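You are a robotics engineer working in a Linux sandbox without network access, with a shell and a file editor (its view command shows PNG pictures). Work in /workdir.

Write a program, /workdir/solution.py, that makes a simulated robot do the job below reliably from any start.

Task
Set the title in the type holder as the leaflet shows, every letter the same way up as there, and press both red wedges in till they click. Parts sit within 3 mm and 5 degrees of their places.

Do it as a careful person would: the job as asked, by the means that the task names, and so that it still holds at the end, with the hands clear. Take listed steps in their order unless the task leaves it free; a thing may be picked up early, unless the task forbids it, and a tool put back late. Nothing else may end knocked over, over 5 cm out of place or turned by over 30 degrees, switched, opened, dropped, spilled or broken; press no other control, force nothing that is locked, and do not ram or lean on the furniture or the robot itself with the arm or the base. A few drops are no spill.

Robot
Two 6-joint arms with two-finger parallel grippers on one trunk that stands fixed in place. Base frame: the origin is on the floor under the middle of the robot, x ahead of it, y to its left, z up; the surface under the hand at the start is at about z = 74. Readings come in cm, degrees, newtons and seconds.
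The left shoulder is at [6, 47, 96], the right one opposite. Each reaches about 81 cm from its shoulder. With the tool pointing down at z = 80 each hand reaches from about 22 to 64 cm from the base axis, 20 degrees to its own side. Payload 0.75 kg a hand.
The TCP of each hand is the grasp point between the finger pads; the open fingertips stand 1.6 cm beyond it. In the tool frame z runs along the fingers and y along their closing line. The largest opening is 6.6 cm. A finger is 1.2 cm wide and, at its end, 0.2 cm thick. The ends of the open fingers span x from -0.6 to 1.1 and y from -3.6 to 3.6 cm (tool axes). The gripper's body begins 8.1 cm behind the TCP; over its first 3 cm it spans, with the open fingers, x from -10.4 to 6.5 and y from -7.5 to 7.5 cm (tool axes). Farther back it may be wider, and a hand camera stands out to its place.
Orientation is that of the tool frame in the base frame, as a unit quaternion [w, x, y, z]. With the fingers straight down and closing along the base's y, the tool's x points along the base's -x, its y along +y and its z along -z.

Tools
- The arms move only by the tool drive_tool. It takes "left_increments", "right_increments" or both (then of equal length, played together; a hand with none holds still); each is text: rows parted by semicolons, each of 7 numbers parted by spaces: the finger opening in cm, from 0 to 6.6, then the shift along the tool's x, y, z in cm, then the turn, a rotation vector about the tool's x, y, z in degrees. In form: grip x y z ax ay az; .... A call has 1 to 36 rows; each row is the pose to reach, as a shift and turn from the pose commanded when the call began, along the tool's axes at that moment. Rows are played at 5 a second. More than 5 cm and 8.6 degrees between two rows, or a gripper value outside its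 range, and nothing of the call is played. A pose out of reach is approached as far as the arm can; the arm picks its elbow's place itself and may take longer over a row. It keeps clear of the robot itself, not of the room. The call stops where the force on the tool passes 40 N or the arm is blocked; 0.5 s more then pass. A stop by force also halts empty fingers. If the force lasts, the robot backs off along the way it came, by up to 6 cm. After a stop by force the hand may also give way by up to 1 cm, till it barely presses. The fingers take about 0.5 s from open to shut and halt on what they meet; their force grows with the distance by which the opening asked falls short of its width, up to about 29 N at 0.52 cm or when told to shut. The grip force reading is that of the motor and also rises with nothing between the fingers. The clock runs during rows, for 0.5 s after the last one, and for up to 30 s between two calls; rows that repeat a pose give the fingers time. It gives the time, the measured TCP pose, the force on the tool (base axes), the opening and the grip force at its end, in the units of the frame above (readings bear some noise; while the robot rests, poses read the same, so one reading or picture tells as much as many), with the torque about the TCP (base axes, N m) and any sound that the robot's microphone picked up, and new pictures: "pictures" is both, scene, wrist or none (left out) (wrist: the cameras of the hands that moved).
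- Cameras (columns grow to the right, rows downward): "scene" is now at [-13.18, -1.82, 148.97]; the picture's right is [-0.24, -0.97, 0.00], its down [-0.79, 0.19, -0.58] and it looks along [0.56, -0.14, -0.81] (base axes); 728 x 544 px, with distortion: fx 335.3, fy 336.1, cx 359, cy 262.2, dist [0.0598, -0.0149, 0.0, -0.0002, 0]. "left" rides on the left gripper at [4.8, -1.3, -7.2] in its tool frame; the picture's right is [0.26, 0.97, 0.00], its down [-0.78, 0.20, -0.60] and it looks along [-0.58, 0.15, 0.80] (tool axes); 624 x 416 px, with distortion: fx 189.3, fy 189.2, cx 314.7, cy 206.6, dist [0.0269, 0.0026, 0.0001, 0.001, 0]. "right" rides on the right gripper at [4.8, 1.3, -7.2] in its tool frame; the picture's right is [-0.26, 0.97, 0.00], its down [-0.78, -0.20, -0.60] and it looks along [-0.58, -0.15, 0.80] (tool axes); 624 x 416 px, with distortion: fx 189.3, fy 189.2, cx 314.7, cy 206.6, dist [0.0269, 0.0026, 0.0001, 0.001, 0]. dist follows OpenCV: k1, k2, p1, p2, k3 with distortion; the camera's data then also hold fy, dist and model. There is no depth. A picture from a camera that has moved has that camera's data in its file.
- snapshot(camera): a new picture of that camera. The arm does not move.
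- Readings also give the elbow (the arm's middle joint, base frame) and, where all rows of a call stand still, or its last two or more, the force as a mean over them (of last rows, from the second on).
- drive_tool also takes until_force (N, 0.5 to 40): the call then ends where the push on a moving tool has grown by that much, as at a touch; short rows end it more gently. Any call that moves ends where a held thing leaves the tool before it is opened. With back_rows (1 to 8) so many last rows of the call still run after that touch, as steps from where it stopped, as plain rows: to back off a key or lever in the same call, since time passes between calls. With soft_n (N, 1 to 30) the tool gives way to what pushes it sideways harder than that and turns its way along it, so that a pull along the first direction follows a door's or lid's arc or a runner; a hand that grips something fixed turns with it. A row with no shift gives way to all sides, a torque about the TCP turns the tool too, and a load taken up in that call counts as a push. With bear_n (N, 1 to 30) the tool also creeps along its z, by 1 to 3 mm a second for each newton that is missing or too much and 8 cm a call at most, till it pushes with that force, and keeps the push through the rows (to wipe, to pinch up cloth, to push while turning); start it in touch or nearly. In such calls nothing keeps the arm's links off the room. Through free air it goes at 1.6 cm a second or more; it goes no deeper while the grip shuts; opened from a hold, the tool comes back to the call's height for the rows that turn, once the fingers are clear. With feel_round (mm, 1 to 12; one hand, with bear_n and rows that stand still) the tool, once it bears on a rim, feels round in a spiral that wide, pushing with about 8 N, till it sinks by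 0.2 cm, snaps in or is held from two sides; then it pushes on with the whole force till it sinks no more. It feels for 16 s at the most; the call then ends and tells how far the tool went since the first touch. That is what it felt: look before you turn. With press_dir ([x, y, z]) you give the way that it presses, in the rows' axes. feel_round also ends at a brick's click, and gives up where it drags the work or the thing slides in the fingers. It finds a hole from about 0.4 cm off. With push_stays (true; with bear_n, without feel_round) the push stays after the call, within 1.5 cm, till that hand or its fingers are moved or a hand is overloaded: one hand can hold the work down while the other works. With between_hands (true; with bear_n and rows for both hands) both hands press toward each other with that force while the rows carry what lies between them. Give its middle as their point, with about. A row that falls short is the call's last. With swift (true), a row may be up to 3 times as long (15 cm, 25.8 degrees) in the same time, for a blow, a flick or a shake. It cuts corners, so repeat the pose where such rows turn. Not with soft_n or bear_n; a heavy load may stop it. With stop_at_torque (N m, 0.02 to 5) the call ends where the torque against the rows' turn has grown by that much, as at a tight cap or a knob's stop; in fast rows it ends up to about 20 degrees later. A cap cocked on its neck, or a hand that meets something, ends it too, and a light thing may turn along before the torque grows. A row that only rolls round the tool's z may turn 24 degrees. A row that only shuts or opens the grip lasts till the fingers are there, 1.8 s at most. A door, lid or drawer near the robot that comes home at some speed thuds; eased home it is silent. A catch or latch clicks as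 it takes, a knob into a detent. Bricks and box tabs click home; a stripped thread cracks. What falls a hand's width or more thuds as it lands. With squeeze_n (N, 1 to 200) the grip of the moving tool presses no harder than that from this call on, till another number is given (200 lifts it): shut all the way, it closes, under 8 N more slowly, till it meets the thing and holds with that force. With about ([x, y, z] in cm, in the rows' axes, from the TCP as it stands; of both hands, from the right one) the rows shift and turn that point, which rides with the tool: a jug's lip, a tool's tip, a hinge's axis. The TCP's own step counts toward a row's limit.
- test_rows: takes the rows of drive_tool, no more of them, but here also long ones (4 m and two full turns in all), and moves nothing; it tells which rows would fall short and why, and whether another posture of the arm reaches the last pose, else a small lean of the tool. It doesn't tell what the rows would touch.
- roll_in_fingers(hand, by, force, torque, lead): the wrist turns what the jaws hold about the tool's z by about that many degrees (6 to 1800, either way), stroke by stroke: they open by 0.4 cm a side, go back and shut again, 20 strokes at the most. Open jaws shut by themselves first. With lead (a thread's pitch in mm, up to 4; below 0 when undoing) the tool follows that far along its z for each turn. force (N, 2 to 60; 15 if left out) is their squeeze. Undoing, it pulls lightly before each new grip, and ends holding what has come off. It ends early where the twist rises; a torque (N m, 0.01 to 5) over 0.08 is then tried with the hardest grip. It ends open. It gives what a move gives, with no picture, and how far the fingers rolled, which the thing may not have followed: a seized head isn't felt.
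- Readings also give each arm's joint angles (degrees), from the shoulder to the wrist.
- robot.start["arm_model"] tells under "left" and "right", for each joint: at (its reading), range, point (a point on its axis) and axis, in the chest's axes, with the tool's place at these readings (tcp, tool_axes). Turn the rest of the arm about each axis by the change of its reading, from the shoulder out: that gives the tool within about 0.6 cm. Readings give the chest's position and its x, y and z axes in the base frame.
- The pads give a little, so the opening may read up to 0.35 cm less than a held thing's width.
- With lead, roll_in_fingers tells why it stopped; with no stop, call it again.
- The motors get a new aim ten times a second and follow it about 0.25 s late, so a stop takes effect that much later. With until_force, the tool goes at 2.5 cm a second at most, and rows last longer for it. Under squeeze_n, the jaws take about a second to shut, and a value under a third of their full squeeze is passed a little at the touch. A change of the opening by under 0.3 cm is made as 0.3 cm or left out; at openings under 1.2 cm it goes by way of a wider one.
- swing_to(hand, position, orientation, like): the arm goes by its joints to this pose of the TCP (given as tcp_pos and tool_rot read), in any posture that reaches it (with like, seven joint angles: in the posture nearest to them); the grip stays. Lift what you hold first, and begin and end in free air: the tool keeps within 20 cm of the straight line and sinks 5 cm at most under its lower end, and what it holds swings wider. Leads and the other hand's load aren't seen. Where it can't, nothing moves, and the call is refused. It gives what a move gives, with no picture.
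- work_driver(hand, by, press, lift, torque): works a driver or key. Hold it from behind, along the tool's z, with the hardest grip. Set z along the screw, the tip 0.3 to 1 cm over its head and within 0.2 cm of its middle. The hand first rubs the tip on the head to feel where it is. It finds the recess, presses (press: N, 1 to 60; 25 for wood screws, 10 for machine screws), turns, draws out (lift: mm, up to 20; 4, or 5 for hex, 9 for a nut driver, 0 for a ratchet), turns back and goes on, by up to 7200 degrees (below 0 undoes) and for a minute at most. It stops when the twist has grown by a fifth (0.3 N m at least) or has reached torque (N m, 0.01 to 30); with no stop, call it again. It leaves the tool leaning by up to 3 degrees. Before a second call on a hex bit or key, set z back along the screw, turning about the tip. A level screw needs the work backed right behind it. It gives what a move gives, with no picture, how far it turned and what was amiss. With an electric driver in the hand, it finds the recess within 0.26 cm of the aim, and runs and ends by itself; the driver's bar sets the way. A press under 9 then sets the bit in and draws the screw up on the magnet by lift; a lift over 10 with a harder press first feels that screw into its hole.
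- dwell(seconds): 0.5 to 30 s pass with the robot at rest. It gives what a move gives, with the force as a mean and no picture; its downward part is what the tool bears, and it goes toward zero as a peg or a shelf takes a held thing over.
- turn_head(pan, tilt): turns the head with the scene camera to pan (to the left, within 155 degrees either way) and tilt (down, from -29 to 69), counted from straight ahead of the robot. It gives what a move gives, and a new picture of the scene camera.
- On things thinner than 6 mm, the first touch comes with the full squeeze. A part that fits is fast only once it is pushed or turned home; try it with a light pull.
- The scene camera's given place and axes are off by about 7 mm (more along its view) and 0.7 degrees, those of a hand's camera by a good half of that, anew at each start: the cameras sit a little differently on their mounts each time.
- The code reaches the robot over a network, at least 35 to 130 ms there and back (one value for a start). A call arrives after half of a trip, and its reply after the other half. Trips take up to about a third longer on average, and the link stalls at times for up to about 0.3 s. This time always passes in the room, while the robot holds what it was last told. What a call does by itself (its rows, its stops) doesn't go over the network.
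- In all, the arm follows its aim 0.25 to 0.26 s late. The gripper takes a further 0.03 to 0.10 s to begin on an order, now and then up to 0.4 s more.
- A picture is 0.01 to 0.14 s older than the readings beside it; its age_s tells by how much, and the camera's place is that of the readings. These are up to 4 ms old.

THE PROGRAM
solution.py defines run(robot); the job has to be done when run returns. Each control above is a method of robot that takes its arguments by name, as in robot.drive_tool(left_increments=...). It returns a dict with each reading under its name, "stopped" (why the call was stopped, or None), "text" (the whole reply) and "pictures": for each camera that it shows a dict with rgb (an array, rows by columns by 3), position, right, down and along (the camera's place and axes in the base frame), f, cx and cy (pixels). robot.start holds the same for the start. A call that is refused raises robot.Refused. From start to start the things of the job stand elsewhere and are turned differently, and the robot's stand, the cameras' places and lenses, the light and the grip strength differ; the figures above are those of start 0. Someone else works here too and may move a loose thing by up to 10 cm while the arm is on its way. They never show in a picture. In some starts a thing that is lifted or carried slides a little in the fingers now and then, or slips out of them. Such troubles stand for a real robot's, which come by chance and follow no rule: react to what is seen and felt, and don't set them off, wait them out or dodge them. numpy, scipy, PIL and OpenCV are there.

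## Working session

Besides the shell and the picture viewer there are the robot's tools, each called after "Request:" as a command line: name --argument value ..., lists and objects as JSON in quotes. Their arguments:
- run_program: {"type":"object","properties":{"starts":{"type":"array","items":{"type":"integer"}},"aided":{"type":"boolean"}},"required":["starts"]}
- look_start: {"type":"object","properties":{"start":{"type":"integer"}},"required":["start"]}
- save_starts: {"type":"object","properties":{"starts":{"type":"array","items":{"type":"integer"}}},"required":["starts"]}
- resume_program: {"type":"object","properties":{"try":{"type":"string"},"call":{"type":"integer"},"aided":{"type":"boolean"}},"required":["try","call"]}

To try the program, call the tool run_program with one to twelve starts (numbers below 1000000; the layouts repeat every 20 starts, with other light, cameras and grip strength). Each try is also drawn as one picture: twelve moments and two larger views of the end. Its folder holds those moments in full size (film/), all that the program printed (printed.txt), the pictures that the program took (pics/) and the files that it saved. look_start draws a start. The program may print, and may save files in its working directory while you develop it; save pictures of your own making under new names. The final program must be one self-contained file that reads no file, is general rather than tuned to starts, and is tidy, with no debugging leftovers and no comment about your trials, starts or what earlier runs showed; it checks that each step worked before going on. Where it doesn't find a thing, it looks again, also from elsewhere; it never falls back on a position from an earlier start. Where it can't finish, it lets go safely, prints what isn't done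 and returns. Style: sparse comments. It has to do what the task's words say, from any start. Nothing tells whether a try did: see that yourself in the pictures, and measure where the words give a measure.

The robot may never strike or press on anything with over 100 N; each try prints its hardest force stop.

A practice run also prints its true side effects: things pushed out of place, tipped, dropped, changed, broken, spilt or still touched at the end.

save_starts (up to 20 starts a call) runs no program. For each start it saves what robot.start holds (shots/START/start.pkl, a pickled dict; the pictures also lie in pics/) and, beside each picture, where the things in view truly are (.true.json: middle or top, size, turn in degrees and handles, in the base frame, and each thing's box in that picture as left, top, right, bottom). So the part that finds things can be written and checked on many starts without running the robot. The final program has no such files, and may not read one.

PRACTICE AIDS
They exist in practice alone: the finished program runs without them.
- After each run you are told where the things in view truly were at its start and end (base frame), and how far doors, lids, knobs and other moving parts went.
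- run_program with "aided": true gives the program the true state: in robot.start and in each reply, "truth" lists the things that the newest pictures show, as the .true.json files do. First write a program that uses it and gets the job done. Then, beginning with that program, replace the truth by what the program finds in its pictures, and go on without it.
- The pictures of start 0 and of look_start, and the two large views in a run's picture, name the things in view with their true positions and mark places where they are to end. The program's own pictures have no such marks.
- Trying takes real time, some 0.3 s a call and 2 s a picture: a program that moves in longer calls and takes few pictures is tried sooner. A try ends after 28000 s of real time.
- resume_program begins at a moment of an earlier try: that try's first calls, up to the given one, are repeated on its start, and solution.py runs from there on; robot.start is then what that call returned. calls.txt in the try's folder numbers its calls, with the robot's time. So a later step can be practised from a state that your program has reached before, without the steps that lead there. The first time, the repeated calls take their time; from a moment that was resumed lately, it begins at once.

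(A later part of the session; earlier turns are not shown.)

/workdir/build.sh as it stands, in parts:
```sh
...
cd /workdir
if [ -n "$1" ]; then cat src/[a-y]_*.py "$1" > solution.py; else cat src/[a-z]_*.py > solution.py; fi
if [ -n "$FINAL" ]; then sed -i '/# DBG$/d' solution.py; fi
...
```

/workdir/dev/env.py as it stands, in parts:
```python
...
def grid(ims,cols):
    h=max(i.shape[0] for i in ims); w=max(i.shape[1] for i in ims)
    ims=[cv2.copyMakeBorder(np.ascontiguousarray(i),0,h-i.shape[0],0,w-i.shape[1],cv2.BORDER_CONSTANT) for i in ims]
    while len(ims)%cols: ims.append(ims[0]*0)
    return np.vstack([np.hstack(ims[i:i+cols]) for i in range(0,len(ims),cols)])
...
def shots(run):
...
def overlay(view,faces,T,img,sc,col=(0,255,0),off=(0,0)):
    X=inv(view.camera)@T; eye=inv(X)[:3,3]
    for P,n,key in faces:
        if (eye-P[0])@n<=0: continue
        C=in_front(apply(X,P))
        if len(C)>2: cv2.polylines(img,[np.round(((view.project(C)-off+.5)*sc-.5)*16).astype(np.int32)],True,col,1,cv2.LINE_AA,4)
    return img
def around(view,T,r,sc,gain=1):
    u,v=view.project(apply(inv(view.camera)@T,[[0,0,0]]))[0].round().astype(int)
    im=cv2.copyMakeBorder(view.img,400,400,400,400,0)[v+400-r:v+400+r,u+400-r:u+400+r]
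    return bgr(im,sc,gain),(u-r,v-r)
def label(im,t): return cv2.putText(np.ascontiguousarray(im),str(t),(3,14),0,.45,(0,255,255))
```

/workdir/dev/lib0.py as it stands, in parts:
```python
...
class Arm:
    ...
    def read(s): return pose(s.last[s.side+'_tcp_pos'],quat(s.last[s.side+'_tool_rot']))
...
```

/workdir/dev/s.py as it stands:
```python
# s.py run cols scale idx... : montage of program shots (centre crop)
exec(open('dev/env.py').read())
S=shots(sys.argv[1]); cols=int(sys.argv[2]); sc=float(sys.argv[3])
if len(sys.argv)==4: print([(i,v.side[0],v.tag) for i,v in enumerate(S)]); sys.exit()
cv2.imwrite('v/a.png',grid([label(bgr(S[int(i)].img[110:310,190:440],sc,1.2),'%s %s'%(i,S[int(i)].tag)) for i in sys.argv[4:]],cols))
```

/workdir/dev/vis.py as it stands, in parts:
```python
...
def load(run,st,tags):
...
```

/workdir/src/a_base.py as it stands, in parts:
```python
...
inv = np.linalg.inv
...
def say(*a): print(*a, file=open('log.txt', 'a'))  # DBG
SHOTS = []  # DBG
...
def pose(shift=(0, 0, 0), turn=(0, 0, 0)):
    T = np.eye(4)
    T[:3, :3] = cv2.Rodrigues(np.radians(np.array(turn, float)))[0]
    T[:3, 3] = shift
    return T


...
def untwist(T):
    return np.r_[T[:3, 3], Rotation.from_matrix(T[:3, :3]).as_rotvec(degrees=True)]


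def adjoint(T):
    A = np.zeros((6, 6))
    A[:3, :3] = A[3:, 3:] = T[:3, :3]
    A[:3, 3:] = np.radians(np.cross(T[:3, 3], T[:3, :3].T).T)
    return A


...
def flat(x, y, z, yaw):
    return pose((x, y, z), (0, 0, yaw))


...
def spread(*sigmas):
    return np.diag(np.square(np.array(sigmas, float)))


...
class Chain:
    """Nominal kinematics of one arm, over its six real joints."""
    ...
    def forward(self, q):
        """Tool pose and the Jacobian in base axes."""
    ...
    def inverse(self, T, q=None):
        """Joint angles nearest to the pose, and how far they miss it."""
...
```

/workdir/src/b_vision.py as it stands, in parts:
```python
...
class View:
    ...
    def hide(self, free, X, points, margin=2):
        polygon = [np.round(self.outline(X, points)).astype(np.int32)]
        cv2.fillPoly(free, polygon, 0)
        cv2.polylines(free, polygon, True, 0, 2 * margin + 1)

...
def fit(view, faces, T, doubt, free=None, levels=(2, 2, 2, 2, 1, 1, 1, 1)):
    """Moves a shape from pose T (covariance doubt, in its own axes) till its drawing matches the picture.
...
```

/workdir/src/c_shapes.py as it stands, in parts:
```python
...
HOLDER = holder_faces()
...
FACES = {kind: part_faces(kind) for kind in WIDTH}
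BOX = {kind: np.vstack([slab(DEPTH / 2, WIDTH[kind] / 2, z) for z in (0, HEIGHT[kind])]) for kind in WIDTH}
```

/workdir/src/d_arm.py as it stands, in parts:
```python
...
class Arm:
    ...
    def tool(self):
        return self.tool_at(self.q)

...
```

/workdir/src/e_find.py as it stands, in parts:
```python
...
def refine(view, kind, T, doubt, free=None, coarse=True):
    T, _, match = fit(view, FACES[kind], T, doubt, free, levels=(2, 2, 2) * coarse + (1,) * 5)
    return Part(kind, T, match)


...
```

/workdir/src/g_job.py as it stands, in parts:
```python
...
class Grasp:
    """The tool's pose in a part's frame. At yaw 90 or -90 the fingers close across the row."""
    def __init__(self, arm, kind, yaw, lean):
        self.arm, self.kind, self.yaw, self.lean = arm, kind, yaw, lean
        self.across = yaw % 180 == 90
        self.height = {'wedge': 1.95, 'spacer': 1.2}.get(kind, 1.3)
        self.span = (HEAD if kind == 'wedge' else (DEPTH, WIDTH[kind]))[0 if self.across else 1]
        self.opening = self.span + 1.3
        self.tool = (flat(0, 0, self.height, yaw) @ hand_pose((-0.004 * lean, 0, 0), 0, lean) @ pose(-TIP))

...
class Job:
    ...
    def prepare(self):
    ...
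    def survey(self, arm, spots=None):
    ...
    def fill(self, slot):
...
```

```bash
cd /workdir; python3 dev/s.py 009 4 1 | tail -c 300; N=$(python3 -c "import pickle;print(len(pickle.load(open('runs/009_start0/shots.pkl','rb'))))"); python3 dev/s.py 009 4 1.3 $(seq $((N-8)) $((N-1))); ls runs/009_start0 runs/009_start0/film
```

```text
 'l', 'insert E'), (42, 'l', 'insert E'), (43, 'r', 'pick T'), (44, 'r', 'pick T'), (45, 'r', 'insert T'), (46, 'r', 'insert T'), (47, 'r', 'pick wedge'), (48, 'r', 'pick wedge'), (49, 'r', 'wedge'), (50, 'r', 'wedge'), (51, 'r', 'wedge'), (52, 'r', 'wedge'), (53, 'r', 'wedge'), (54, 'r', 'wedge')]
runs/009_start0:
calls.txt
film
film.png
log.txt
pics
press.pkl
printed.txt
shots.pkl
solution.py

runs/009_start0/film:
00_0s.png
01_23s.png
02_40s.png
03_60s.png
04_83s.png
05_102s.png
06_130s.png
07_157s.png
08_201s.png
09_236s.png
10_302s.png
11_347s.png
```

View /workdir/v/a.png

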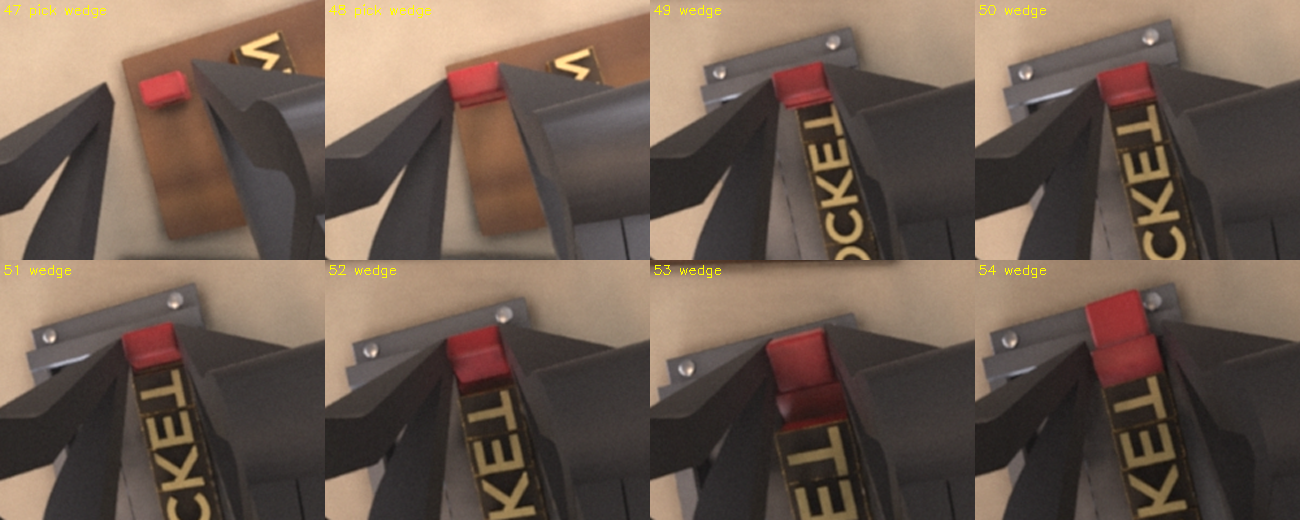

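View /workdir/runs/009_start0/film.png

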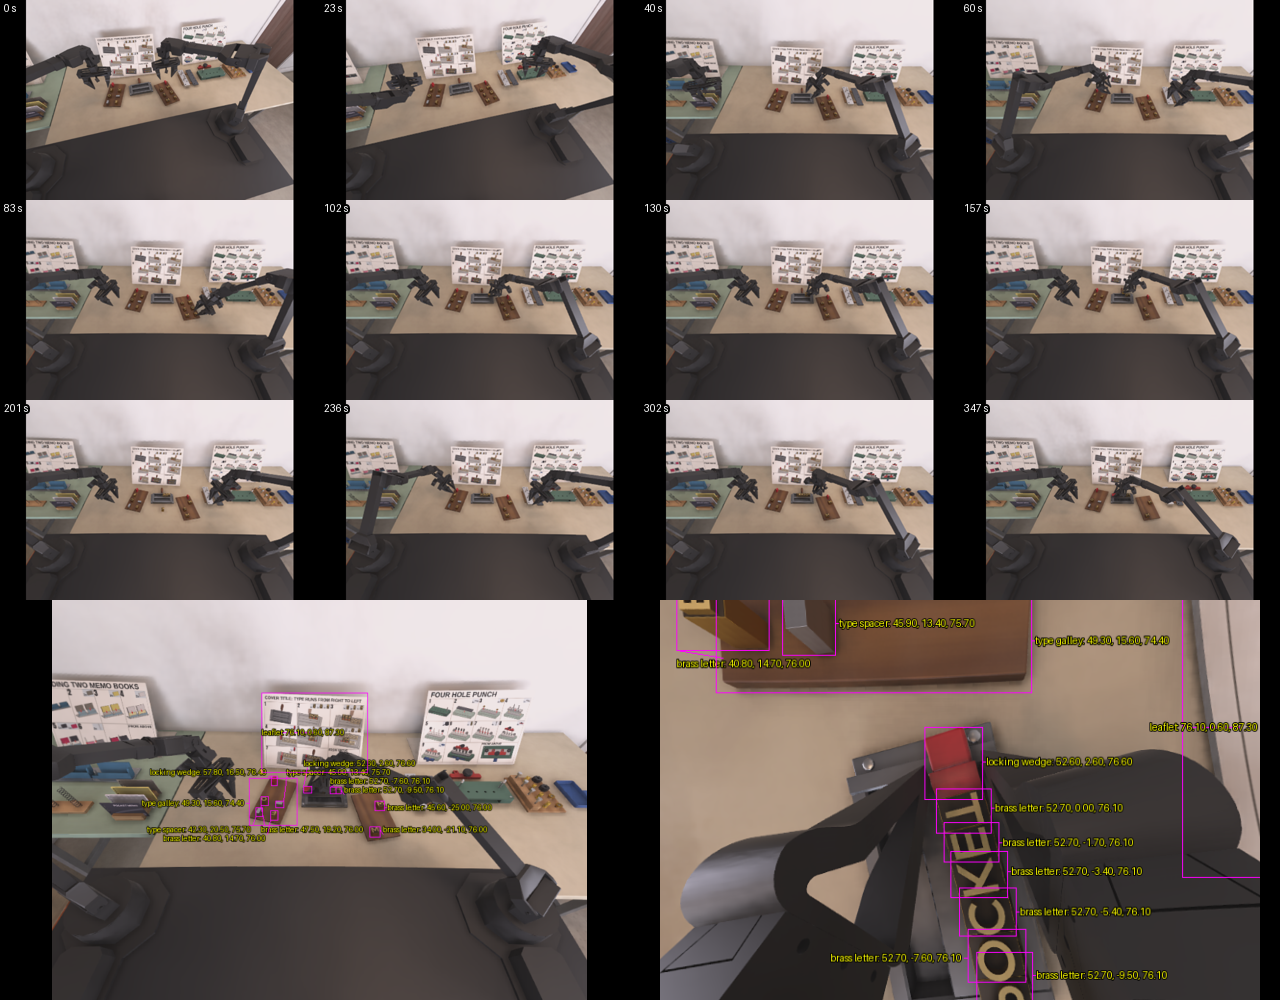

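```bash
cd /workdir; cat > dev/t7.py <<'E'
exec(open('dev/env.py').read())
S=shots('009'); ims=[]
for i in (49,50,51):
    v=S[i]; im,off=around(v,pose((2.19,5.6,2.5)),48,4.5,1.3); ims.append(label(im,i))
for i in (14,15,42):
    v=S[i]; im,off=around(v,pose((1,5.6,1.5)),48,4.5,1.5); ims.append(label(im,i))
cv2.imwrite('v/a.png',grid(ims,3))
L=pickle.load(open('runs/009_start0/press.pkl','rb'))
class R: start=pickle.load(open(f'shots/0/start.pkl','rb'))
ch=Chain(R.start,'right')
for l in L:
    qc=ch.inverse(l['cmd'],l['q'])[0]; J=ch.forward(l['q'])[1]
    tau=-(np.degrees(J[:3]).T/100@l['F']+J[3:].T@np.array(l['M']))
    print('dq',qc-l['q'],'tau',tau)
E
OMP_NUM_THREADS=1 python3 dev/t7.py
```

```text
dq [-0.   -0.65 -0.16  0.16 -0.68 -0.14] tau [-0.73  1.59 -0.88 -0.14 -1.94  0.01]
dq [ 0.04 -0.77  0.41  0.24 -1.19 -0.49] tau [-0.43  2.82 -0.58 -0.2  -2.28 -0.02]
dq [ 0.07 -0.53  0.42  0.17 -1.35 -0.55] tau [-0.45  4.17  0.4  -0.39 -1.98  0.01]
dq [ 0.08 -0.45  0.73  0.12 -1.62 -0.61] tau [ 0.4   5.18  1.31 -0.48 -1.43 -0.1 ]
dq [ 0.07  0.02  0.25 -0.17 -1.31 -0.48] tau [ 0.06  5.96  1.26 -0.63 -1.94 -0.11]
dq [ 0.09  0.34  0.05 -0.51 -1.32 -0.25] tau [ 0.07  7.52  1.98 -0.86 -1.99 -0.15]
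dq [ 0.05  0.72  0.15 -0.79 -1.35 -0.29] tau [-0.28  9.4   3.28 -1.2  -1.64 -0.1 ]
dq [-0.39  0.72  0.12 -0.94 -0.46 -0.19] tau [-0.73  7.95  3.05 -1.11 -1.04 -0.05]
dq [-0.41  1.35 -0.25 -0.97 -0.48 -0.18] tau [-1.37  9.34  2.96 -1.23 -1.91 -0.02]
dq [-0.38  1.74 -0.09 -1.16 -0.89 -0.07] tau [-1.04 11.63  4.03 -1.56 -2.06 -0.03]
dq [-0.44  1.9   0.27 -1.44 -1.18 -0.22] tau [-0.72 12.53  4.64 -1.67 -1.87 -0.06]
dq [-0.95  1.26  1.07 -1.63 -0.17 -0.25] tau [-2.33 10.53  5.44 -1.85  0.03 -0.1 ]
dq [-1.01  2.19  0.18 -1.69  0.15 -0.09] tau [-0.44 13.11  6.95 -1.92  0.35 -0.07]
dq [0. 0. 0. 0. 0. 0.] tau [-0.21 14.13  7.52 -1.99  0.45 -0.06]
```

View /workdir/v/a.png

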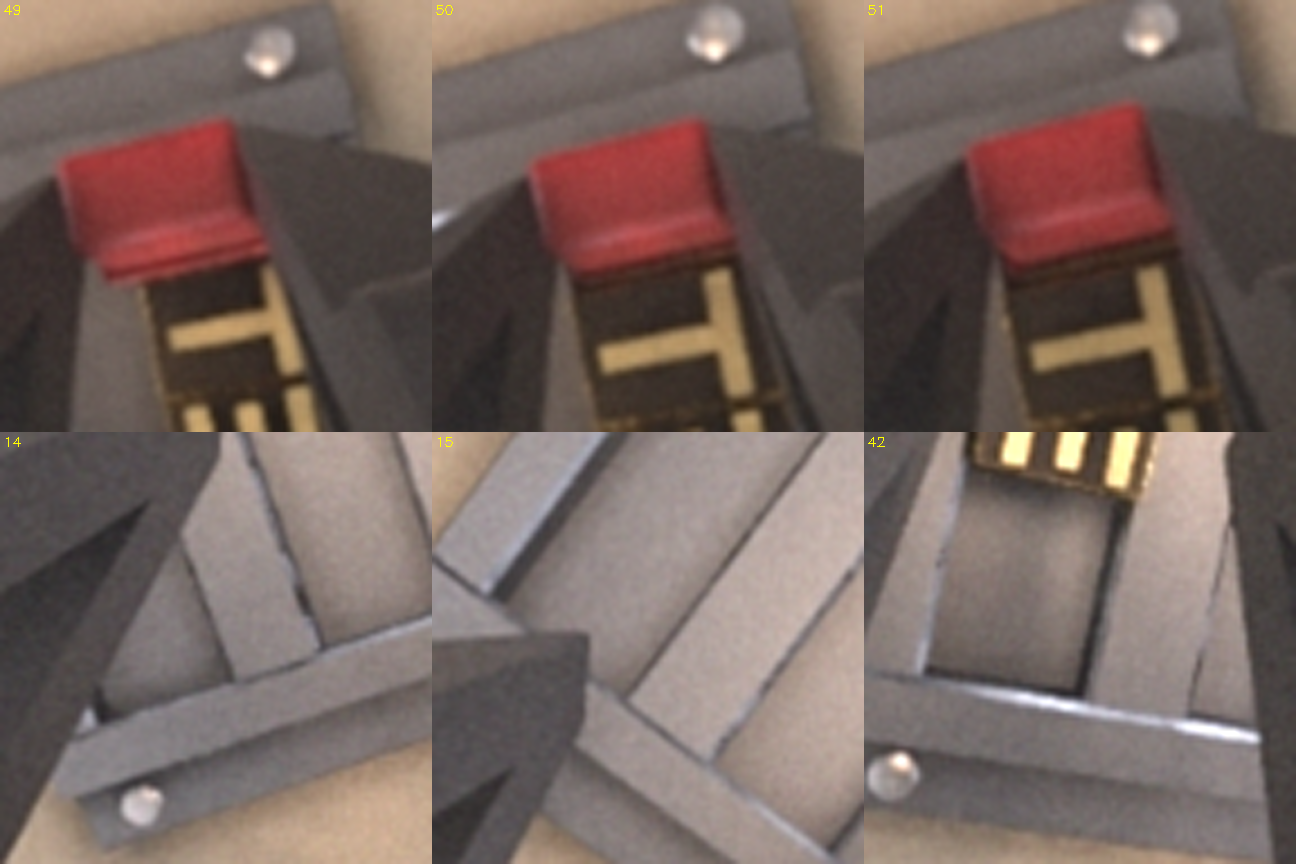

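```bash
cd /workdir; cat > dev/t7.py <<'E'
exec(open('dev/env.py').read())
S=shots('009'); ims=[]
ys=dict(P=-5.5,O=-3.55,C=-1.42,K=.58,E=2.3,T=4.0)
class A: side='right'
g=Grasp(A,'wedge',90,35)
for i in (49,50,51,52):
    v=S[i]
    W=v.tool@inv(g.tool)@pose((0,0,-.28))
    pivot = adjoint(flat(0, 0, g.height, 0))
    w=refine(v,'wedge',W,pivot@spread(.06,.3,.15,5,.7,1)@pivot.T)
    free=v.free.copy(); v.hide(free,inv(v.camera)@w.pose,BOX['wedge'],2)
    faces=list(HOLDER)
    for k,y in ys.items(): faces+=[(c+[2.19,y,.95],n,('L',s)) for c,n,s in FACES[k] if s in('rim','top','flank','glyph')]
    H,info,m=fit(v,faces,np.eye(4),spread(.2,.2,.2,1,1,1),free,levels=(2,2,2,1,1,1,1,1,1))
    T=refine(v,'T',pose((2.19,4,.95)),spread(.2,.2,.2,1,1,2),free)
    print(i,'holder',untwist(H),'%.2f'%m,'wedge',untwist(inv(H)@w.pose@flat(0,0,0,180)),'%.2f'%w.score,'T',untwist(inv(H)@T.pose),'%.2f'%T.score)
    im,off=around(v,pose((2.19,5.,2.5)),55,5,1.3); overlay(v,HOLDER,H,im,5,(0,255,0),off); overlay(v,FACES['wedge'],w.pose,im,5,(255,255,0),off); overlay(v,FACES['T'][4:6],T.pose,im,5,(255,0,255),off); ims.append(label(im,i))
cv2.imwrite('v/a.png',grid(ims[:2],2))
E
OMP_NUM_THREADS=1 python3 dev/t7.py
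```

```text
49 holder [-0.06 -0.03 -0.    1.15  0.52 -0.  ] 0.78 wedge [ 1.99  5.59  3.49 -2.08 -0.43  0.12] 0.85 T [ 2.28  3.94  0.97 -1.13 -0.96 -0.42] 0.62
50 holder [-0.02 -0.05 -0.02  1.06  0.41 -0.  ] 0.78 wedge [ 2.29  5.74  1.62 -1.89 -0.1  -0.64] 0.80 T [ 2.18  3.96  0.87 -0.64 -0.52 -1.29] 0.72
51 holder [ 0.   -0.03 -0.03  0.98  0.52 -0.04] 0.77 wedge [ 2.33  5.76  1.55 -3.75 -0.28 -0.44] 0.73 T [ 2.18  3.96  0.93 -0.47 -0.2  -1.24] 0.77
52 holder [ 0.04 -0.07 -0.07  1.3   0.04 -0.2 ] 0.81 wedge [ 2.36  6.14  1.33 -7.01 -0.63  0.2 ] 0.51 T [ 2.18  3.95  0.9  -0.49 -0.25  0.54] 0.84
```

View /workdir/v/a.png

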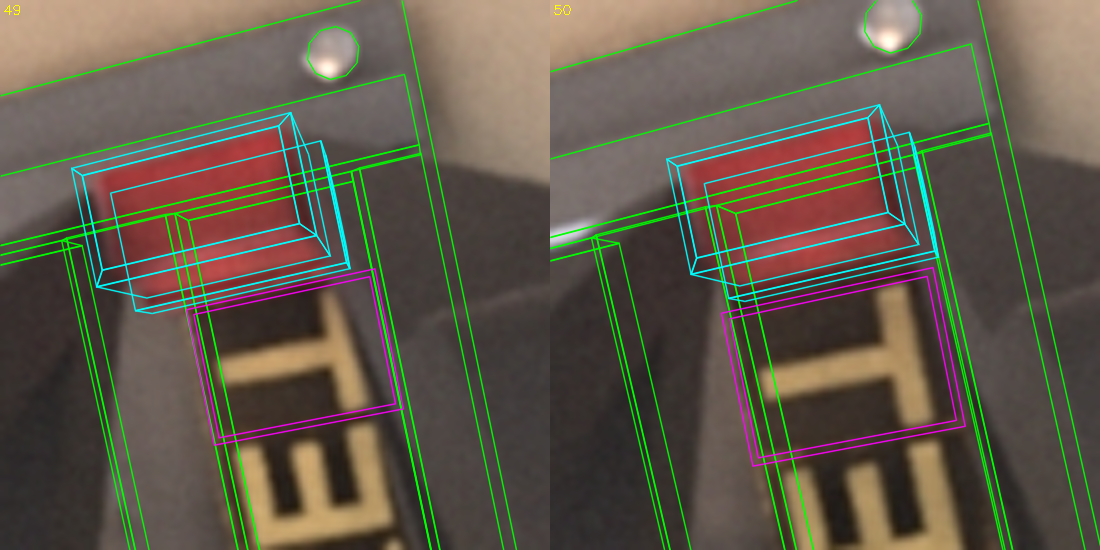

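```bash
cd /workdir; head -5 runs/009_start0/calls.txt | cut -c1-200; tail -22 runs/009_start0/calls.txt | cut -c1-110 | head -8
cat > dev/ck.py <<'E'


import io, sys as _sys
def _mk(name): return globals()[name].__new__(globals()[name])
class _P(pickle.Pickler):
    def persistent_id(self, o):
        if o is self.robot: return 'robot'
        if isinstance(o, type) and o.__name__ in ('Job','Arm','Chain','Calibration','Table','Part','Slot','Grasp','View'): return o.__name__
class _U(pickle.Unpickler):
    def persistent_load(self, k): return self.robot if k=='robot' else globals()[k]
def ck_save(job, name):
    pics=[a.reply for a in job.arms]
    for a in job.arms: a.reply={k:v for k,v in a.reply.items() if k!='pictures'}
    with open('ck_%s.pkl'%name,'wb') as f:
        p=_P(f); p.robot=job.robot; p.dump(job)
    for a,r in zip(job.arms,pics): a.reply=r
    say('CHECKPOINT',name,max(a.reply['time_s'] for a in job.arms))
def ck_load(robot, path):
    u=_U(open(path,'rb')); u.robot=robot; return u.load()
E
sed -i 's#cat src/\[a-y\]_\*.py "\$1"#cat src/[a-y]_*.py dev/ck.py "$1"#' build.sh; cat build.sh
```

```text
1 1.8 s drive_tool
2 2.6 s swing_to
3 7.0 s drive_tool
4 8.0 s drive_tool
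5 9.4 s drive_tool
148 312.2 s drive_tool
149 314.6 s drive_tool
150 322.6 s drive_tool
151 324.3 s drive_tool
152 326.1 s drive_tool
153 327.3 s drive_tool
154 328.5 s drive_tool
155 329.7 s drive_tool
#!/bin/bash
# build.sh [dev-run-file]: concatenates src into solution.py ; FINAL=1 strips debug lines
cd /workdir
if [ -n "$1" ]; then cat src/[a-y]_*.py dev/ck.py "$1" > solution.py; else cat src/[a-z]_*.py > solution.py; fi
if [ -n "$FINAL" ]; then sed -i '/# DBG$/d' solution.py; fi
python3 -m py_compile solution.py
```

```bash
cd /workdir; cat > dev/ex8.py <<'E'


def run(robot):
    job=Job(robot)
    try:
        job.prepare(); say('LOOSE',job.loose); ck_save(job,'prep')
        for slot in job.slots:
            if slot.kind=='wedge': continue
            try: job.fill(slot)
            except Trouble as e:
                say('TROUBLE',e); job.survey(job.active); job.fill(slot)
        ck_save(job,'rows')
    except Exception: say(traceback.format_exc()); print('crash')
    pickle.dump(SHOTS,open('shots.pkl','wb'))
E
sed -i "s/{'wedge': 1.95, 'spacer': 1.2}.get(kind, 1.3)/{'wedge': 1.95, 'spacer': 1.35}.get(kind, 1.5)/" src/g_job.py; ./build.sh dev/ex8.py; cat dev/sh1.py
```

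```text
exec(open('dev/env.py').read())
WIDTH={'P':1.7,'O':2.2,'C':2.0,'K':1.9,'E':1.6,'T':1.8,'M':2.4,'spacer':1.3,'wedge':1.4}
def arc(x,y,rx,ry,a0,a1):
    t=np.radians(np.linspace(a0,a1,int(abs(a1-a0)/22)+2)); return np.c_[x+rx*np.sin(t),y+ry*np.cos(t)]
def ribbon(line,half,cap):
    line=np.array(line,float); d=np.diff(line,axis=0); d/=norm(d,axis=1,keepdims=True)
    line[0]-=cap*d[0]; line[-1]+=cap*d[-1]
    n=(np.vstack([d[:1],d])+np.vstack([d,d[-1:]]))[:,::-1]*[1,-1]; n*=2*half/(n*n).sum(1,keepdims=True)
    return np.vstack([line+n,(line-n)[::-1]])
L0=dict(m=.25,b=.78,hw=.18,cap=.18,body=2.1,r=.46,ca=45,kx=0,ky=0.1,kc=.05,em=.13,mv=-.47,mc=0.05,cc=0.0,gx=0,gy=0,rim=.04,grow=0)
def letter(kind,m,b,hw,cap,body,r,ca,kx,ky,kc,em,mv,mc,cc,gx,gy,rim,grow):
    w=WIDTH[kind]/2+grow; a=WIDTH[kind]/2-m; D=1.25+grow; stem=([(-b,-a),(b,-a)],cap)
    S={'P':[stem,([(b,-a),*arc(b-r,a-r,r,r,90,-90),(b-2*r,-a)],0)],'O':[(arc(0,0,b,a,0,180),0.04),(arc(0,0,b,a,180,360),.04)],'C':[(arc(0,0,b,a,ca,360-ca),cc)],
       'K':[stem,([(kx,-a+ky),(b,a)],kc),([(kx,-a+ky),(-b,a)],kc)],'E':[stem,([(b,-a),(b,a)],cap),([(-b,-a),(-b,a)],cap),([(0,-a),(0,a-em)],cap)],
       'T':[([(b,-a),(b,a)],cap),([(b,0),(-b,0)],cap)],'M':[stem,([(-b,a),(b,a)],cap),([(b,-a),(mv,0)],mc),([(b,a),(mv,0)],mc)]}[kind]
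    F=walls(slab(D,w,0),slab(D,w,body),'side')+[face(slab(D,w,body),UP,'rim'),face(slab(D-rim,w-rim,body),UP,'top')]
    for z,sh in (((body+2.3)/2-.04,'flank'),(2.3,'glyph')):
        for line,c in S:
            R=ribbon(line,hw,c)+[gx,gy]; F.append(face(np.c_[R,np.full(len(R),z)],UP,sh))
    return F
W0=dict(fx=1.25,fy=.7,fh=1.2,th=.5,bx=1.15,by=.4,hx=1.1,hy=.58,bev=.12,top=3.3)
def wedge(kind,fx,fy,fh,th,bx,by,hx,hy,bev,top):
    return (walls(slab(bx,by,0),slab(fx,fy,th),'taper')+walls(slab(fx,fy,th),slab(fx,fy,fh),'side')+[face(slab(fx,fy,fh),UP,'step')]+walls(slab(hx,hy,fh),slab(hx,hy,top-bev),'head')
        +walls(slab(hx,hy,top-bev),slab(hx-bev,hy-bev,top),'bevel')+[face(slab(hx-bev,hy-bev,top),UP,'top')])
S0=dict(x=1.25,y=.65,h=1.9)
def spacer(kind,x,y,h): return walls(slab(x,y,0),slab(x,y,h),'side')+[face(slab(x,y,h),UP,'top')]
def kind_of(t): return 'wedge' if 'wedge' in t['name'] else 'spacer' if 'spacer' in t['name'] else {v:k for k,v in WIDTH.items()}[t['size'][0]]
if __name__=='__main__':
  V=[v for v in shots('005') if isinstance(v.tag,dict)]
  things=[]
  for v in V:
    if v.tag not in things: things.append(v.tag)
  def model(k): return (wedge,W0) if k=='wedge' else (spacer,S0) if k=='spacer' else (letter,L0)
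  obs=[]
  for v in V:
    k=kind_of(v.tag); f,p=model(k); t=v.tag; T0=flat(*t['centre'][:2],74.8,t['yaw']+90); T=T0
    best=max((fit(v,f(k,**p),T0@pose((dx,dy,0)),spread(.4,.4,.1,.5,.5,3),levels=(2,)*7+(1,)*4) for dx in(-.3,.3) for dy in (-.3,.3)),key=lambda o:o[2])
    obs.append([v,k,best[0],t]); print(k,untwist(inv(T0)@best[0]),round(best[2],2))
    off=(best[0]-T0)[:3,3]*[1,1,0]
    for t2 in things:
        k2=kind_of(t2); T2=pose(off)@flat(*t2['centre'][:2],74.8,t2['yaw']+90)
        if t2 is not t and t2!=t and norm((T2-T0)[:3,3])<8.5:
            f,p=model(k2); o=fit(v,f(k2,**p),T2,spread(.2,.2,.1,.5,.5,2))
            if o[2]>.6 and fit.last[0].mask.mean()>.9: obs.append([v,k2,o[0],t2])
  print(len(obs))
  for f,p in ((letter,L0),(wedge,W0),(spacer,S0)):
    keys=list(p); O=[o for o in obs if model(o[1])[0] is f]; sc=np.array([50. if k=='ca' else 1 for k in keys])
    for it in range(6):
        A=np.eye(len(keys))*100; g=np.zeros(len(keys)); Q=[]
        for o in O:
            v,k,T,t=o; T0=flat(*T[:2,3],74.8,yaw_of(T)); doubt=spread(.3,.3,.07,.4,.4,3)
            T,H,q=fit(v,f(k,**p),T0,doubt,levels=(1,1,1)); o[2]=T; Q.append(q)
            patch,drawn,rest,c,use,weight,energy,a,solver,J,X=fit.last; ks=patch.keys
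            def pic(pp):
                cv=patch.draw(f(k,**pp),X)[0]; return patch.band(cv@np.array([c[ks.index(q)] if q in ks else c[0] for q in patch.keys],np.float32))[use]
            E=np.stack([(pic({**p,n:p[n]+.03*s})-pic({**p,n:p[n]-.03*s}))/.06 for n,s in zip(keys,sc)],2).reshape(len(a),-1)
            E=(E-a@(solver@E)).reshape(-1,len(keys)); Jf=np.c_[J,E]; Jw=Jf.T*np.repeat((weight/energy)[use],3)*.3; Hf=Jw@Jf; gf=Jw@rest[use].ravel()
            gf[:6]+=inv(doubt)@untwist(inv(X)@inv(v.camera)@T0); K=Hf[6:,:6]@inv(Hf[:6,:6]+inv(doubt)); A+=Hf[6:,6:]-K@Hf[:6,6:]; g+=gf[6:]-K@gf[:6]
        for n in ('top','h'):
            if n in keys: A[keys.index(n),keys.index(n)]+=1e6
        d=np.linalg.solve(A,g)*sc
        for n,dd in zip(keys,d): p[n]=round(float(p[n]+dd),3)
    print(p,len(O),np.percentile(Q,[10,50,90]))
  ims=[]
  for o in [o for o in obs if o[1]=='wedge'][:8]+[o for o in obs if o[1]!='wedge'][::9][:8]:
    v,k,T,t=o; f,p=model(k); im,off=around(v,T@pose((0,0,1.6)),36,2.6,1.3); ims+=[im[::-1,::-1].copy(),overlay(v,f(k,**p),T,im,2.6,off=off)[::-1,::-1]]
  cv2.imwrite('v/a.png',grid(ims,8))
```

Request:
run_program --starts '[1,3]' --aided true

```text
start 1: the program ran to its end; ended at 0 s after 1 calls; force stops 0; side effects: none; picture: runs/010_start1/film.png
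truly, at the start (base frame, cm): brass letter middle [44.7, -28.7, 76.0], turned -92.0 degrees; brass letter middle [36.2, 16.6, 76.0], turned -75.0 degrees; brass letter middle [55.6, -23.1, 76.0], turned -4.0 degrees; brass letter middle [42.7, 11.8, 76.0], turned -84.0 degrees; brass letter middle [32.2, 9.7, 76.0], turned -79.0 degrees; brass letter middle [50.2, -22.9, 76.0], turned -89.0 degrees; type spacer middle [37.4, 10.7, 75.7], turned -165.0 degrees; brass letter middle [44.9, -22.7, 76.0], turned -90.0 degrees; brass letter middle [41.5, 17.6, 76.0], turned -79.0 degrees; brass letter middle [55.4, -29.1, 76.0], turned -87.0 degrees; brass letter middle [50.0, -28.9, 76.0], turned 0.0 degrees; type spacer middle [31.0, 15.6, 75.7], turned -79.0 degrees; locking wedge middle [46.8, 18.7, 76.4], turned -83.0 degrees; locking wedge middle [60.7, -29.3, 76.4], turned -92.0 degrees; type galley middle [39.5, 14.2, 74.4], turned -79.0 degrees; type galley middle [52.8, -26.0, 74.4], turned -92.0 degrees
truly, at the end (base frame, cm): brass letter middle [44.7, -28.7, 76.0], turned -92.0 degrees; brass letter middle [36.2, 16.6, 76.0], turned -75.0 degrees; brass letter middle [55.6, -23.1, 76.0], turned -4.0 degrees; brass letter middle [42.7, 11.8, 76.0], turned -84.0 degrees; brass letter middle [32.2, 9.7, 76.0], turned -79.0 degrees; brass letter middle [50.2, -22.9, 76.0], turned -89.0 degrees; type spacer middle [37.4, 10.7, 75.7], turned -165.0 degrees; brass letter middle [44.9, -22.7, 76.0], turned -90.0 degrees; brass letter middle [41.5, 17.6, 76.0], turned -79.0 degrees; brass letter middle [55.4, -29.1, 76.0], turned -87.0 degrees; brass letter middle [50.0, -28.9, 76.0], turned 0.0 degrees; type spacer middle [31.0, 15.6, 75.7], turned -79.0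 degrees; locking wedge middle [46.8, 18.7, 76.4], turned -83.0 degrees; locking wedge middle [60.7, -29.3, 76.4], turned -92.0 degrees; type galley middle [39.5, 14.2, 74.4], turned -79.0 degrees; type galley middle [52.8, -26.0, 74.4], turned -92.0 degrees
crash

start 3: the program ran to its end; ended at 547 s after 250 calls; force stops 0; side effects: none; picture: runs/010_start3/film.png
truly, at the start (base frame, cm): brass letter middle [41.7, -27.6, 76.0], turned -73.0 degrees; brass letter middle [39.9, 14.6, 76.0], turned -75.0 degrees; brass letter middle [50.1, -18.7, 76.0], turned 15.0 degrees; brass letter middle [46.3, 9.8, 76.0], turned -84.0 degrees; brass letter middle [35.8, 7.7, 76.0], turned -79.0 degrees; brass letter middle [45.0, -20.3, 76.0], turned -70.0 degrees; type spacer middle [41.0, 8.7, 75.7], turned -165.0 degrees; brass letter middle [39.9, -21.8, 76.0], turned -71.0 degrees; brass letter middle [45.2, 15.7, 76.0], turned -79.0 degrees; brass letter middle [51.9, -24.4, 76.0], turned -68.0 degrees; brass letter middle [46.7, -26.0, 76.0], turned 19.0 degrees; type spacer middle [34.7, 13.6, 75.7], turned -79.0 degrees; locking wedge middle [50.3, 16.7, 76.4], turned -83.0 degrees; locking wedge middle [57.0, -22.9, 76.4], turned -73.0 degrees; type galley middle [43.1, 12.2, 74.4], turned -79.0 degrees; type galley middle [48.4, -22.4, 74.4], turned -73.0 degrees
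truly, at the end (base frame, cm): brass letter middle [52.7, -9.5, 76.1], turned -90.0 degrees; brass letter middle [48.3, -1.6, 76.1], turned 90.0 degrees; brass letter middle [52.7, -5.5, 76.1], turned -90.0 degrees; brass letter middle [52.7, -3.5, 76.1], turned -90.0 degrees; brass letter middle [52.7, -1.8, 76.1], turned -90.0 degrees; brass letter middle [52.7, -0.1, 76.1], turned -90.0 degrees; type spacer middle [48.3, -9.7, 75.8], turned -90.0 degrees; brass letter middle [48.3, -7.9, 76.1], turned -90.0 degrees; brass letter middle [48.3, -5.9, 76.1], turned -90.0 degrees; brass letter middle [48.3, -3.9, 76.1], turned -90.0 degrees; brass letter middle [52.7, -7.6, 76.1], turned -90.0 degrees; type spacer middle [48.3, 0.2, 75.8], turned 90.0 degrees; locking wedge middle [50.3, 16.7, 76.4], turned -83.0 degrees; locking wedge middle [57.0, -22.9, 76.4], turned -73.0 degrees; type galley middle [43.1, 12.2, 74.4], turned -79.0 degrees; type galley middle [48.4, -22.3, 74.4], turned -73.0 degrees
```

```bash
cd /workdir; tail -22 runs/010_start1/log.txt | cut -c1-200; grep -v '^   mv\|^   creep\|seen' runs/010_start3/log.txt | cut -c1-150; tail -3 runs/010_start3/calls.txt
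```

```text
Traceback (most recent call last):
  File "solution.py", line 1279, in run
    job.prepare(); say('LOOSE',job.loose); ck_save(job,'prep')
    ~~~~~~~~~~~^^
  File "solution.py", line 933, in prepare
    arm.move(hand_pose((32, 24 * arm.sign, 99), 0, 0), touching=True)
    ~~~~~~~~^^^^^^^^^^^^^^^^^^^^^^^^^^^^^^^^^^^^^^^^^^^^^^^^^^^^^^^^^
  File "solution.py", line 594, in move
    return self.follow(self.line(*goals, speed=speed), **options)
           ~~~~~~~~~~~^^^^^^^^^^^^^^^^^^^^^^^^^^^^^^^^^^^^^^^^^^^
  File "solution.py", line 587, in follow
    whole = self.drive(batch, [grip] * len(batch), picture and not commands, **options)
  File "solution.py", line 550, in drive
    self.absorb(self.robot.drive_tool(**{self.side + '_increments': ';'.join(rows)}, **options))
                ~~~~~~~~~~~~~~~~~~~~~^^^^^^^^^^^^^^^^^^^^^^^^^^^^^^^^^^^^^^^^^^^^^^^^^^^^^^^^^^
Refused: 6.61 is not a number from 0 to 6.6

mount right [-0.27  0.48 -0.37 -0.37 -0.14  0.31] 0.89 1049
mount left [ 0.25  0.18  0.01 -0.06  0.18  0.23] 0.94 981
holder 0.80 0.85 [50.07 -3.18 73.89] 0.4
galley 0.81 [ -2.03 -18.01] 18
galley 0.78 [-7.38 15.96] 10
first look 0.78 0.73 [ 0.49 -1.   -0.43 -1.04  0.01 -2.05]
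  holder [-0.06 -0.07 -0.01 -0.62 -0.29  0.13] 0.78 1.5
  holder [ 0.04 -0.12 -0.09  0.14  0.09 -0.14] 0.72 0.9
  holder [-0.04 -0.   -0.03 -0.08  0.18 -0.06] 0.76 0.3
first look 0.76 0.81 [ 0.44 -0.44 -0.27  1.21 -0.08 -1.43]
  holder [ 0.02 -0.24  0.11  0.47 -0.36  0.01] 0.83 2.9
  holder [ 0.02  0.12 -0.15  0.08  0.38  0.13] 0.83 1.3
  holder [-0.2  -0.14 -0.01  0.06 -0.17 -0.15] 0.76 2.5
LOOSE [O(-3.5 -22.1 0.91 109 q0.89), M(-10.3 -17.9 0.94 19 q0.80), T(-5.2 -16.3 0.81 20 q0.80), P(-8.6 -23.6 0.95 16 q0.79), M(1.6 -20.3 0.78 22 q0.84
CHECKPOINT prep 76.7
PLAN 1.4 P(-8.6 -23.6 0.95 16 q0.79) <right P yaw -90 lean 15> None 0
  gripped 2.46 33.2 [-0.01  0.04  0.03]
  held [-0.02 -0.05 -0.06  0.83 -0.19 -0.1 ] vs nominal [-0.02 -0.06 -0.1   0.83 -0.19 -0.1 ] 0.91
  held [ 0.01 -0.14  0.09 -3.86 -0.07 -0.49] vs nominal [-0.01 -0.2  -0.02 -3.04 -0.25 -0.59] 0.84
  holder [ 0.1   0.1   0.   -0.18 -1.64 -0.16] 0.71 27.4
  in at [-0.01 -0.11  0.11]
  holder [ 0.07  0.06  0.09 -0.17 -1.53 -0.03] 0.74 24.8
  SET P(2.1 -5.5 0.92 0 q0.78) [-0.06  0.06  0.02  1.62  0.28  0.03]
PLAN 0.4 O(-3.5 -22.1 0.91 109 q0.89) <right O yaw -90 lean 30> None 0
  gripped 2.46 32.6 [-0.24 -0.13 -0.21]
  held [-0.05 -0.34  0.16 -2.16  0.02  0.4 ] vs nominal [-0.05 -0.4   0.23 -2.16  0.02  0.4 ] 0.93
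  held [ 0.    0.17  0.02  4.22 -0.06 -0.13] vs nominal [-0.05 -0.23  0.25  2.05 -0.03  0.27] 0.87
  holder [ 0.05  0.04  0.13 -0.25 -0.17 -0.05] 0.62 2.2
  in at [0.01 0.04 0.31]
  holder [ 0.07  0.03  0.09  0.22 -0.53 -0.15] 0.63 3.5
  SET O(2.1 -3.5 0.91 0 q0.71) [-0.05  0.08  0.01 -0.01  0.42  0.28]
PLAN 1.7 C(-0.1 -14.6 1.12 106 q0.78) <right C yaw -90 lean 15> None 0
  gripped 2.46 32.7 [-0.22 -0.13 -0.42]
  held [-0.04 -0.31  0.08 -7.71 -0.13  0.11] vs nominal [-0.04 -0.45  0.53 -7.71 -0.13  0.11] 0.93
  held [-0.01  0.1   0.02  2.13  0.19  0.44] vs nominal [-0.04 -0.35  0.53 -5.58  0.09  0.54] 0.72
  holder [-0.07 -0.04 -0.05 -0.08 -0.52  0.14] 0.49 4.7
  in at [-0.09 -0.14  0.31]
  holder [-0.07 -0.03 -0.06 -0.21 -0.24  0.12] 0.57 2.0
  SET C(2.1 -1.3 1.08 0 q0.76) [-0.1   0.18  0.18  0.08  0.86  0.1 ]
PLAN 3.4 K(-4.4 13.9 0.74 6 q0.74) <left K yaw 90 lean 24> (array([-11.,   0.]), 0) 0
  gripped 2.46 33.0 [ 0.02 -0.01 -0.  ]
  held [-0.04  0.14 -0.03  2.72  0.3   0.36] vs nominal [-0.04  0.14 -0.02  2.72  0.3   0.36] 0.84
  held [-0.03  0.07 -0.17  2.12  0.31 -0.11] vs nominal [-0.07  0.22 -0.19  4.85  0.62  0.25] 0.89
  down at [-0.05  0.07  0.5 ]
PLAN 0.3 K(-10.8 -0.3 -0.23 0 q0.76) <right K yaw -90 lean 30> None 0
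  gripped 2.46 33.0 [-0.04 -0.06 -0.05]
  held [-0.03  0.04 -0.02  1.12  0.28 -0.29] vs nominal [-0.03  0.07 -0.    1.12  0.28 -0.29] 0.90
  held [ 0.   -0.09  0.18 -2.1   0.27 -0.51] vs nominal [-0.03 -0.02  0.18 -0.99  0.56 -0.79] 0.82
  holder [ 0.03 -0.03 -0.01  0.01  0.07  0.12] 0.62 0.6
  in at [ 0.01 -0.09  0.16]
  holder [ 0.   -0.03  0.02 -0.12  0.02  0.28] 0.64 1.5
  SET K(2.2 0.2 1.20 -1 q0.76) [ 0.01 -0.27  0.3  -5.74  0.03 -1.23]
PLAN 0.4 E(-14.9 11.4 0.33 11 q0.73) <right E yaw -90 lean 30> None 0
  gripped 2.46 32.9 [ 0.04  0.01 -0.01]
  held [-0.05 -0.21  0.03 -3.9  -0.09 -0.23] vs nominal [-0.05 -0.17  0.05 -3.9  -0.09 -0.23] 0.92
  held [ 0.01 -0.07  0.06 -1.45 -0.09 -0.25] vs nominal [-0.04 -0.24  0.12 -5.34 -0.18 -0.48] 0.88
  holder [ 0.01 -0.05 -0.02  0.45  0.08  0.17] 0.65 4.7
  in at [-0.05 -0.27  0.35]
  holder [ 0.02 -0.01 -0.01  0.22  0.05  0.32] 0.58 3.0
  SET E(2.2 2.2 0.96 0 q0.89) [ 0.05 -0.06  0.06 -2.24 -3.77  0.35]
PLAN 4.8 T(-5.2 -16.3 0.81 20 q0.80) <right T yaw 90 lean 24> (array([-12.,  -5.]), 30) 0
  gripped 2.46 33.0 [-0.   -0.02  0.01]
  held [ 0.04  0.02  0.16  1.2  -0.11 -0.23] vs nominal [ 0.04  0.05  0.13  1.2  -0.11 -0.23] 0.93
  held [-0.01 -0.04  0.11 -0.91  0.05  0.32] vs nominal [ 0.02  0.    0.24  0.29 -0.06  0.09] 0.97
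  down at [-0.08 -0.07 -0.06]
PLAN 1.6 T(-11.9 -4.9 0.06 31 q0.82) <right T yaw -90 lean 30> None 0
  gripped 2.46 33.3 [0.18 0.12 0.03]
  held [-0.04 -0.11 -0.01 -1.38 -0.28  0.01] vs nominal [-0.04 -0.11 -0.07 -1.38 -0.28  0.01] 0.98
  held [ 0.01 -0.02  0.09 -0.18 -0.19  0.21] vs nominal [-0.03 -0.12  0.02 -1.56 -0.46  0.22] 0.69
  holder [-0.03 -0.05  0.02  1.16  0.44  0.3 ] 0.67 28.4
  in at [-0.02 -0.18  0.33]
  holder [ 0.04 -0.02  0.02  0.52  0.08  0.38] 0.63 8.0
  SET T(2.2 3.9 1.00 0 q0.48) [-0.03 -0.03  0.1  -0.14 -1.54  0.15]
PLAN 0.9 spacer(-9.7 12.6 0.85 105 q0.90) <right spacer yaw 90 lean 30> None 180
  gripped 2.43 33.1 [ 0.02 -0.23 -0.18]
  held [ 0.01 -0.02  0.17 -0.86  0.22 -0.17] vs nominal [ 0.01 -0.02  0.34 -0.86  0.22 -0.17] 0.89
  held [-0.03  0.29 -0.03  9.2  -0.02  0.28] vs nominal [-0.02  0.26  0.31  8.34  0.19  0.09] 0.87
  holder [ 0.08 -0.18 -0.14 -0.57 -0.09 -0.71] 0.68 12.8
  in at [ 0.11 -0.27  0.56]
  holder [ 0.03 -0.06 -0.08 -0.84 -0.59 -0.42] 0.68 21.1
  SET spacer(-2.0 -6.1 0.67 -180 q0.21) [-0.16  0.34 -0.23 -0.08 -0.16  0.3 ]
PLAN 1.3 M(-10.3 -17.9 0.94 19 q0.80) <right M yaw -90 lean 15> None 0
  gripped 2.46 33.3 [-0.06  0.03 -0.04]
  held [-0.01 -0.1   0.09 -2.29  0.74 -0.1 ] vs nominal [-0.01 -0.18  0.1  -2.29  0.74 -0.1 ] 0.87
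  held [ 0.01  0.31  0.21  7.3   0.43 -0.58] vs nominal [ 0.    0.14  0.31  5.01  1.16 -0.74] 0.75
  holder [-0.05  0.05  0.01 -0.57 -0.28 -0.26] 0.71 10.1
  in at [-0.02  0.16  0.45]
  holder [-0.02 -0.    0.05 -0.54 -0.11 -0.28] 0.71 7.8
  SET M(-2.2 -3.6 1.24 -0 q0.72) [-0.    0.31  0.34  7.32 -0.12 -0.01]
PLAN 2.3 E(-5.6 19.8 0.51 12 q0.86) <left E yaw 90 lean 35> None 0
  gripped 2.46 32.9 [-0.02 -0.03 -0.06]
  held [-0.04  0.08  0.16  2.62 -0.25 -0.64] vs nominal [-0.04  0.1   0.17  2.62 -0.25 -0.64] 0.97
  held [-0.01  0.06 -0.1   2.12 -0.07  0.03] vs nominal [-0.04  0.17  0.08  4.74 -0.33 -0.6 ] 0.58
  holder [ 0.08  0.16 -0.06 -0.4  -0.52  0.03] 0.64 6.6
  in at [-0.04  0.21  0.12]
  holder [ 0.02  0.05 -0.02 -0.62 -0.4  -0.03] 0.60 7.8
  SET E(-2.2 -1.7 0.60 -0 q0.62) [-0.03  0.23 -0.3   4.33 -0.55 -0.4 ]
PLAN 1.4 M(1.6 -20.3 0.78 22 q0.84) <right M yaw -90 lean 15> None 0
  gripped 2.46 32.7 [ 0.02 -0.02 -0.04]
  held [-0.01  0.04  0.14  1.69  0.6  -0.07] vs nominal [-0.01  0.08  0.1   1.69  0.6  -0.07] 0.80
  held [ 0.02  0.21  0.27  4.26  0.31 -0.23] vs nominal [ 0.01  0.29  0.38  5.96  0.91 -0.32] 0.70
  holder [-0.03 -0.01 -0.02  0.14  0.18  0.38] 0.72 3.3
  in at [0.01 0.17 0.34]
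  holder [-0.01 -0.04  0.01  0.11 -0.3   0.21] 0.69 2.5
  SET M(-2.1 0.1 1.13 0 q0.76) [ 0.08 -0.03  0.23  0.88 -1.45  0.21]
PLAN 0.4 O(-10.8 18.5 0.63 16 q0.90) <left O yaw -90 lean 30> None 180
  gripped 2.46 32.8 [-0.18  0.13 -0.15]
  held [ 0.01 -0.01  0.04 -0.53  0.44 -0.4 ] vs nominal [ 0.01 -0.24  0.17 -0.53  0.44 -0.4 ] 0.95
  held [ 0.    0.11 -0.07  2.52  0.1   0.1 ] vs nominal [ 0.02 -0.13  0.11  1.99  0.53 -0.3 ] 0.67
  holder [-0.03 -0.01  0.01  0.35 -0.14 -0.05] 0.67 2.1
  in at [-0.05 -0.1   0.11]
  holder [ 0.01 -0.04  0.01  0.33 -0.2  -0.09] 0.69 2.3
  SET O(-2.4 2.4 0.86 179 q0.67) [ 0.16  0.02 -0.04  0.73 -3.23 -1.3 ]
PLAN 0.4 spacer(-16.0 17.4 0.81 11 q0.88) <left spacer yaw -90 lean 30> None 180
  gripped 2.43 33.1 [-0.12  0.    0.04]
  held [ 0.   -0.03 -0.16 -0.31 -0.01 -0.04] vs nominal [ 0.   -0.02 -0.23 -0.31 -0.01 -0.04] 0.84
  held [-0.01 -0.01 -0.02 -0.41 -0.01  0.2 ] vs nominal [-0.   -0.04 -0.25 -0.72 -0.02  0.15] 0.90
  holder [-0.02 -0.   -0.03  0.34  0.22  0.13] 0.66 2.6
  in at [-0.02  0.    0.25]
  holder [-0.04  0.02 -0.02  0.16  0.04  0.1 ] 0.64 0.6
  SET spacer(-2.3 4.2 1.07 180 q0.92) [ 0.09 -0.08  0.17 -0.73 -0.64 -0.34]
CHECKPOINT rows 547.0
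248 543.0 s drive_tool
249 545.0 s drive_tool
250 547.0 s drive_tool
```

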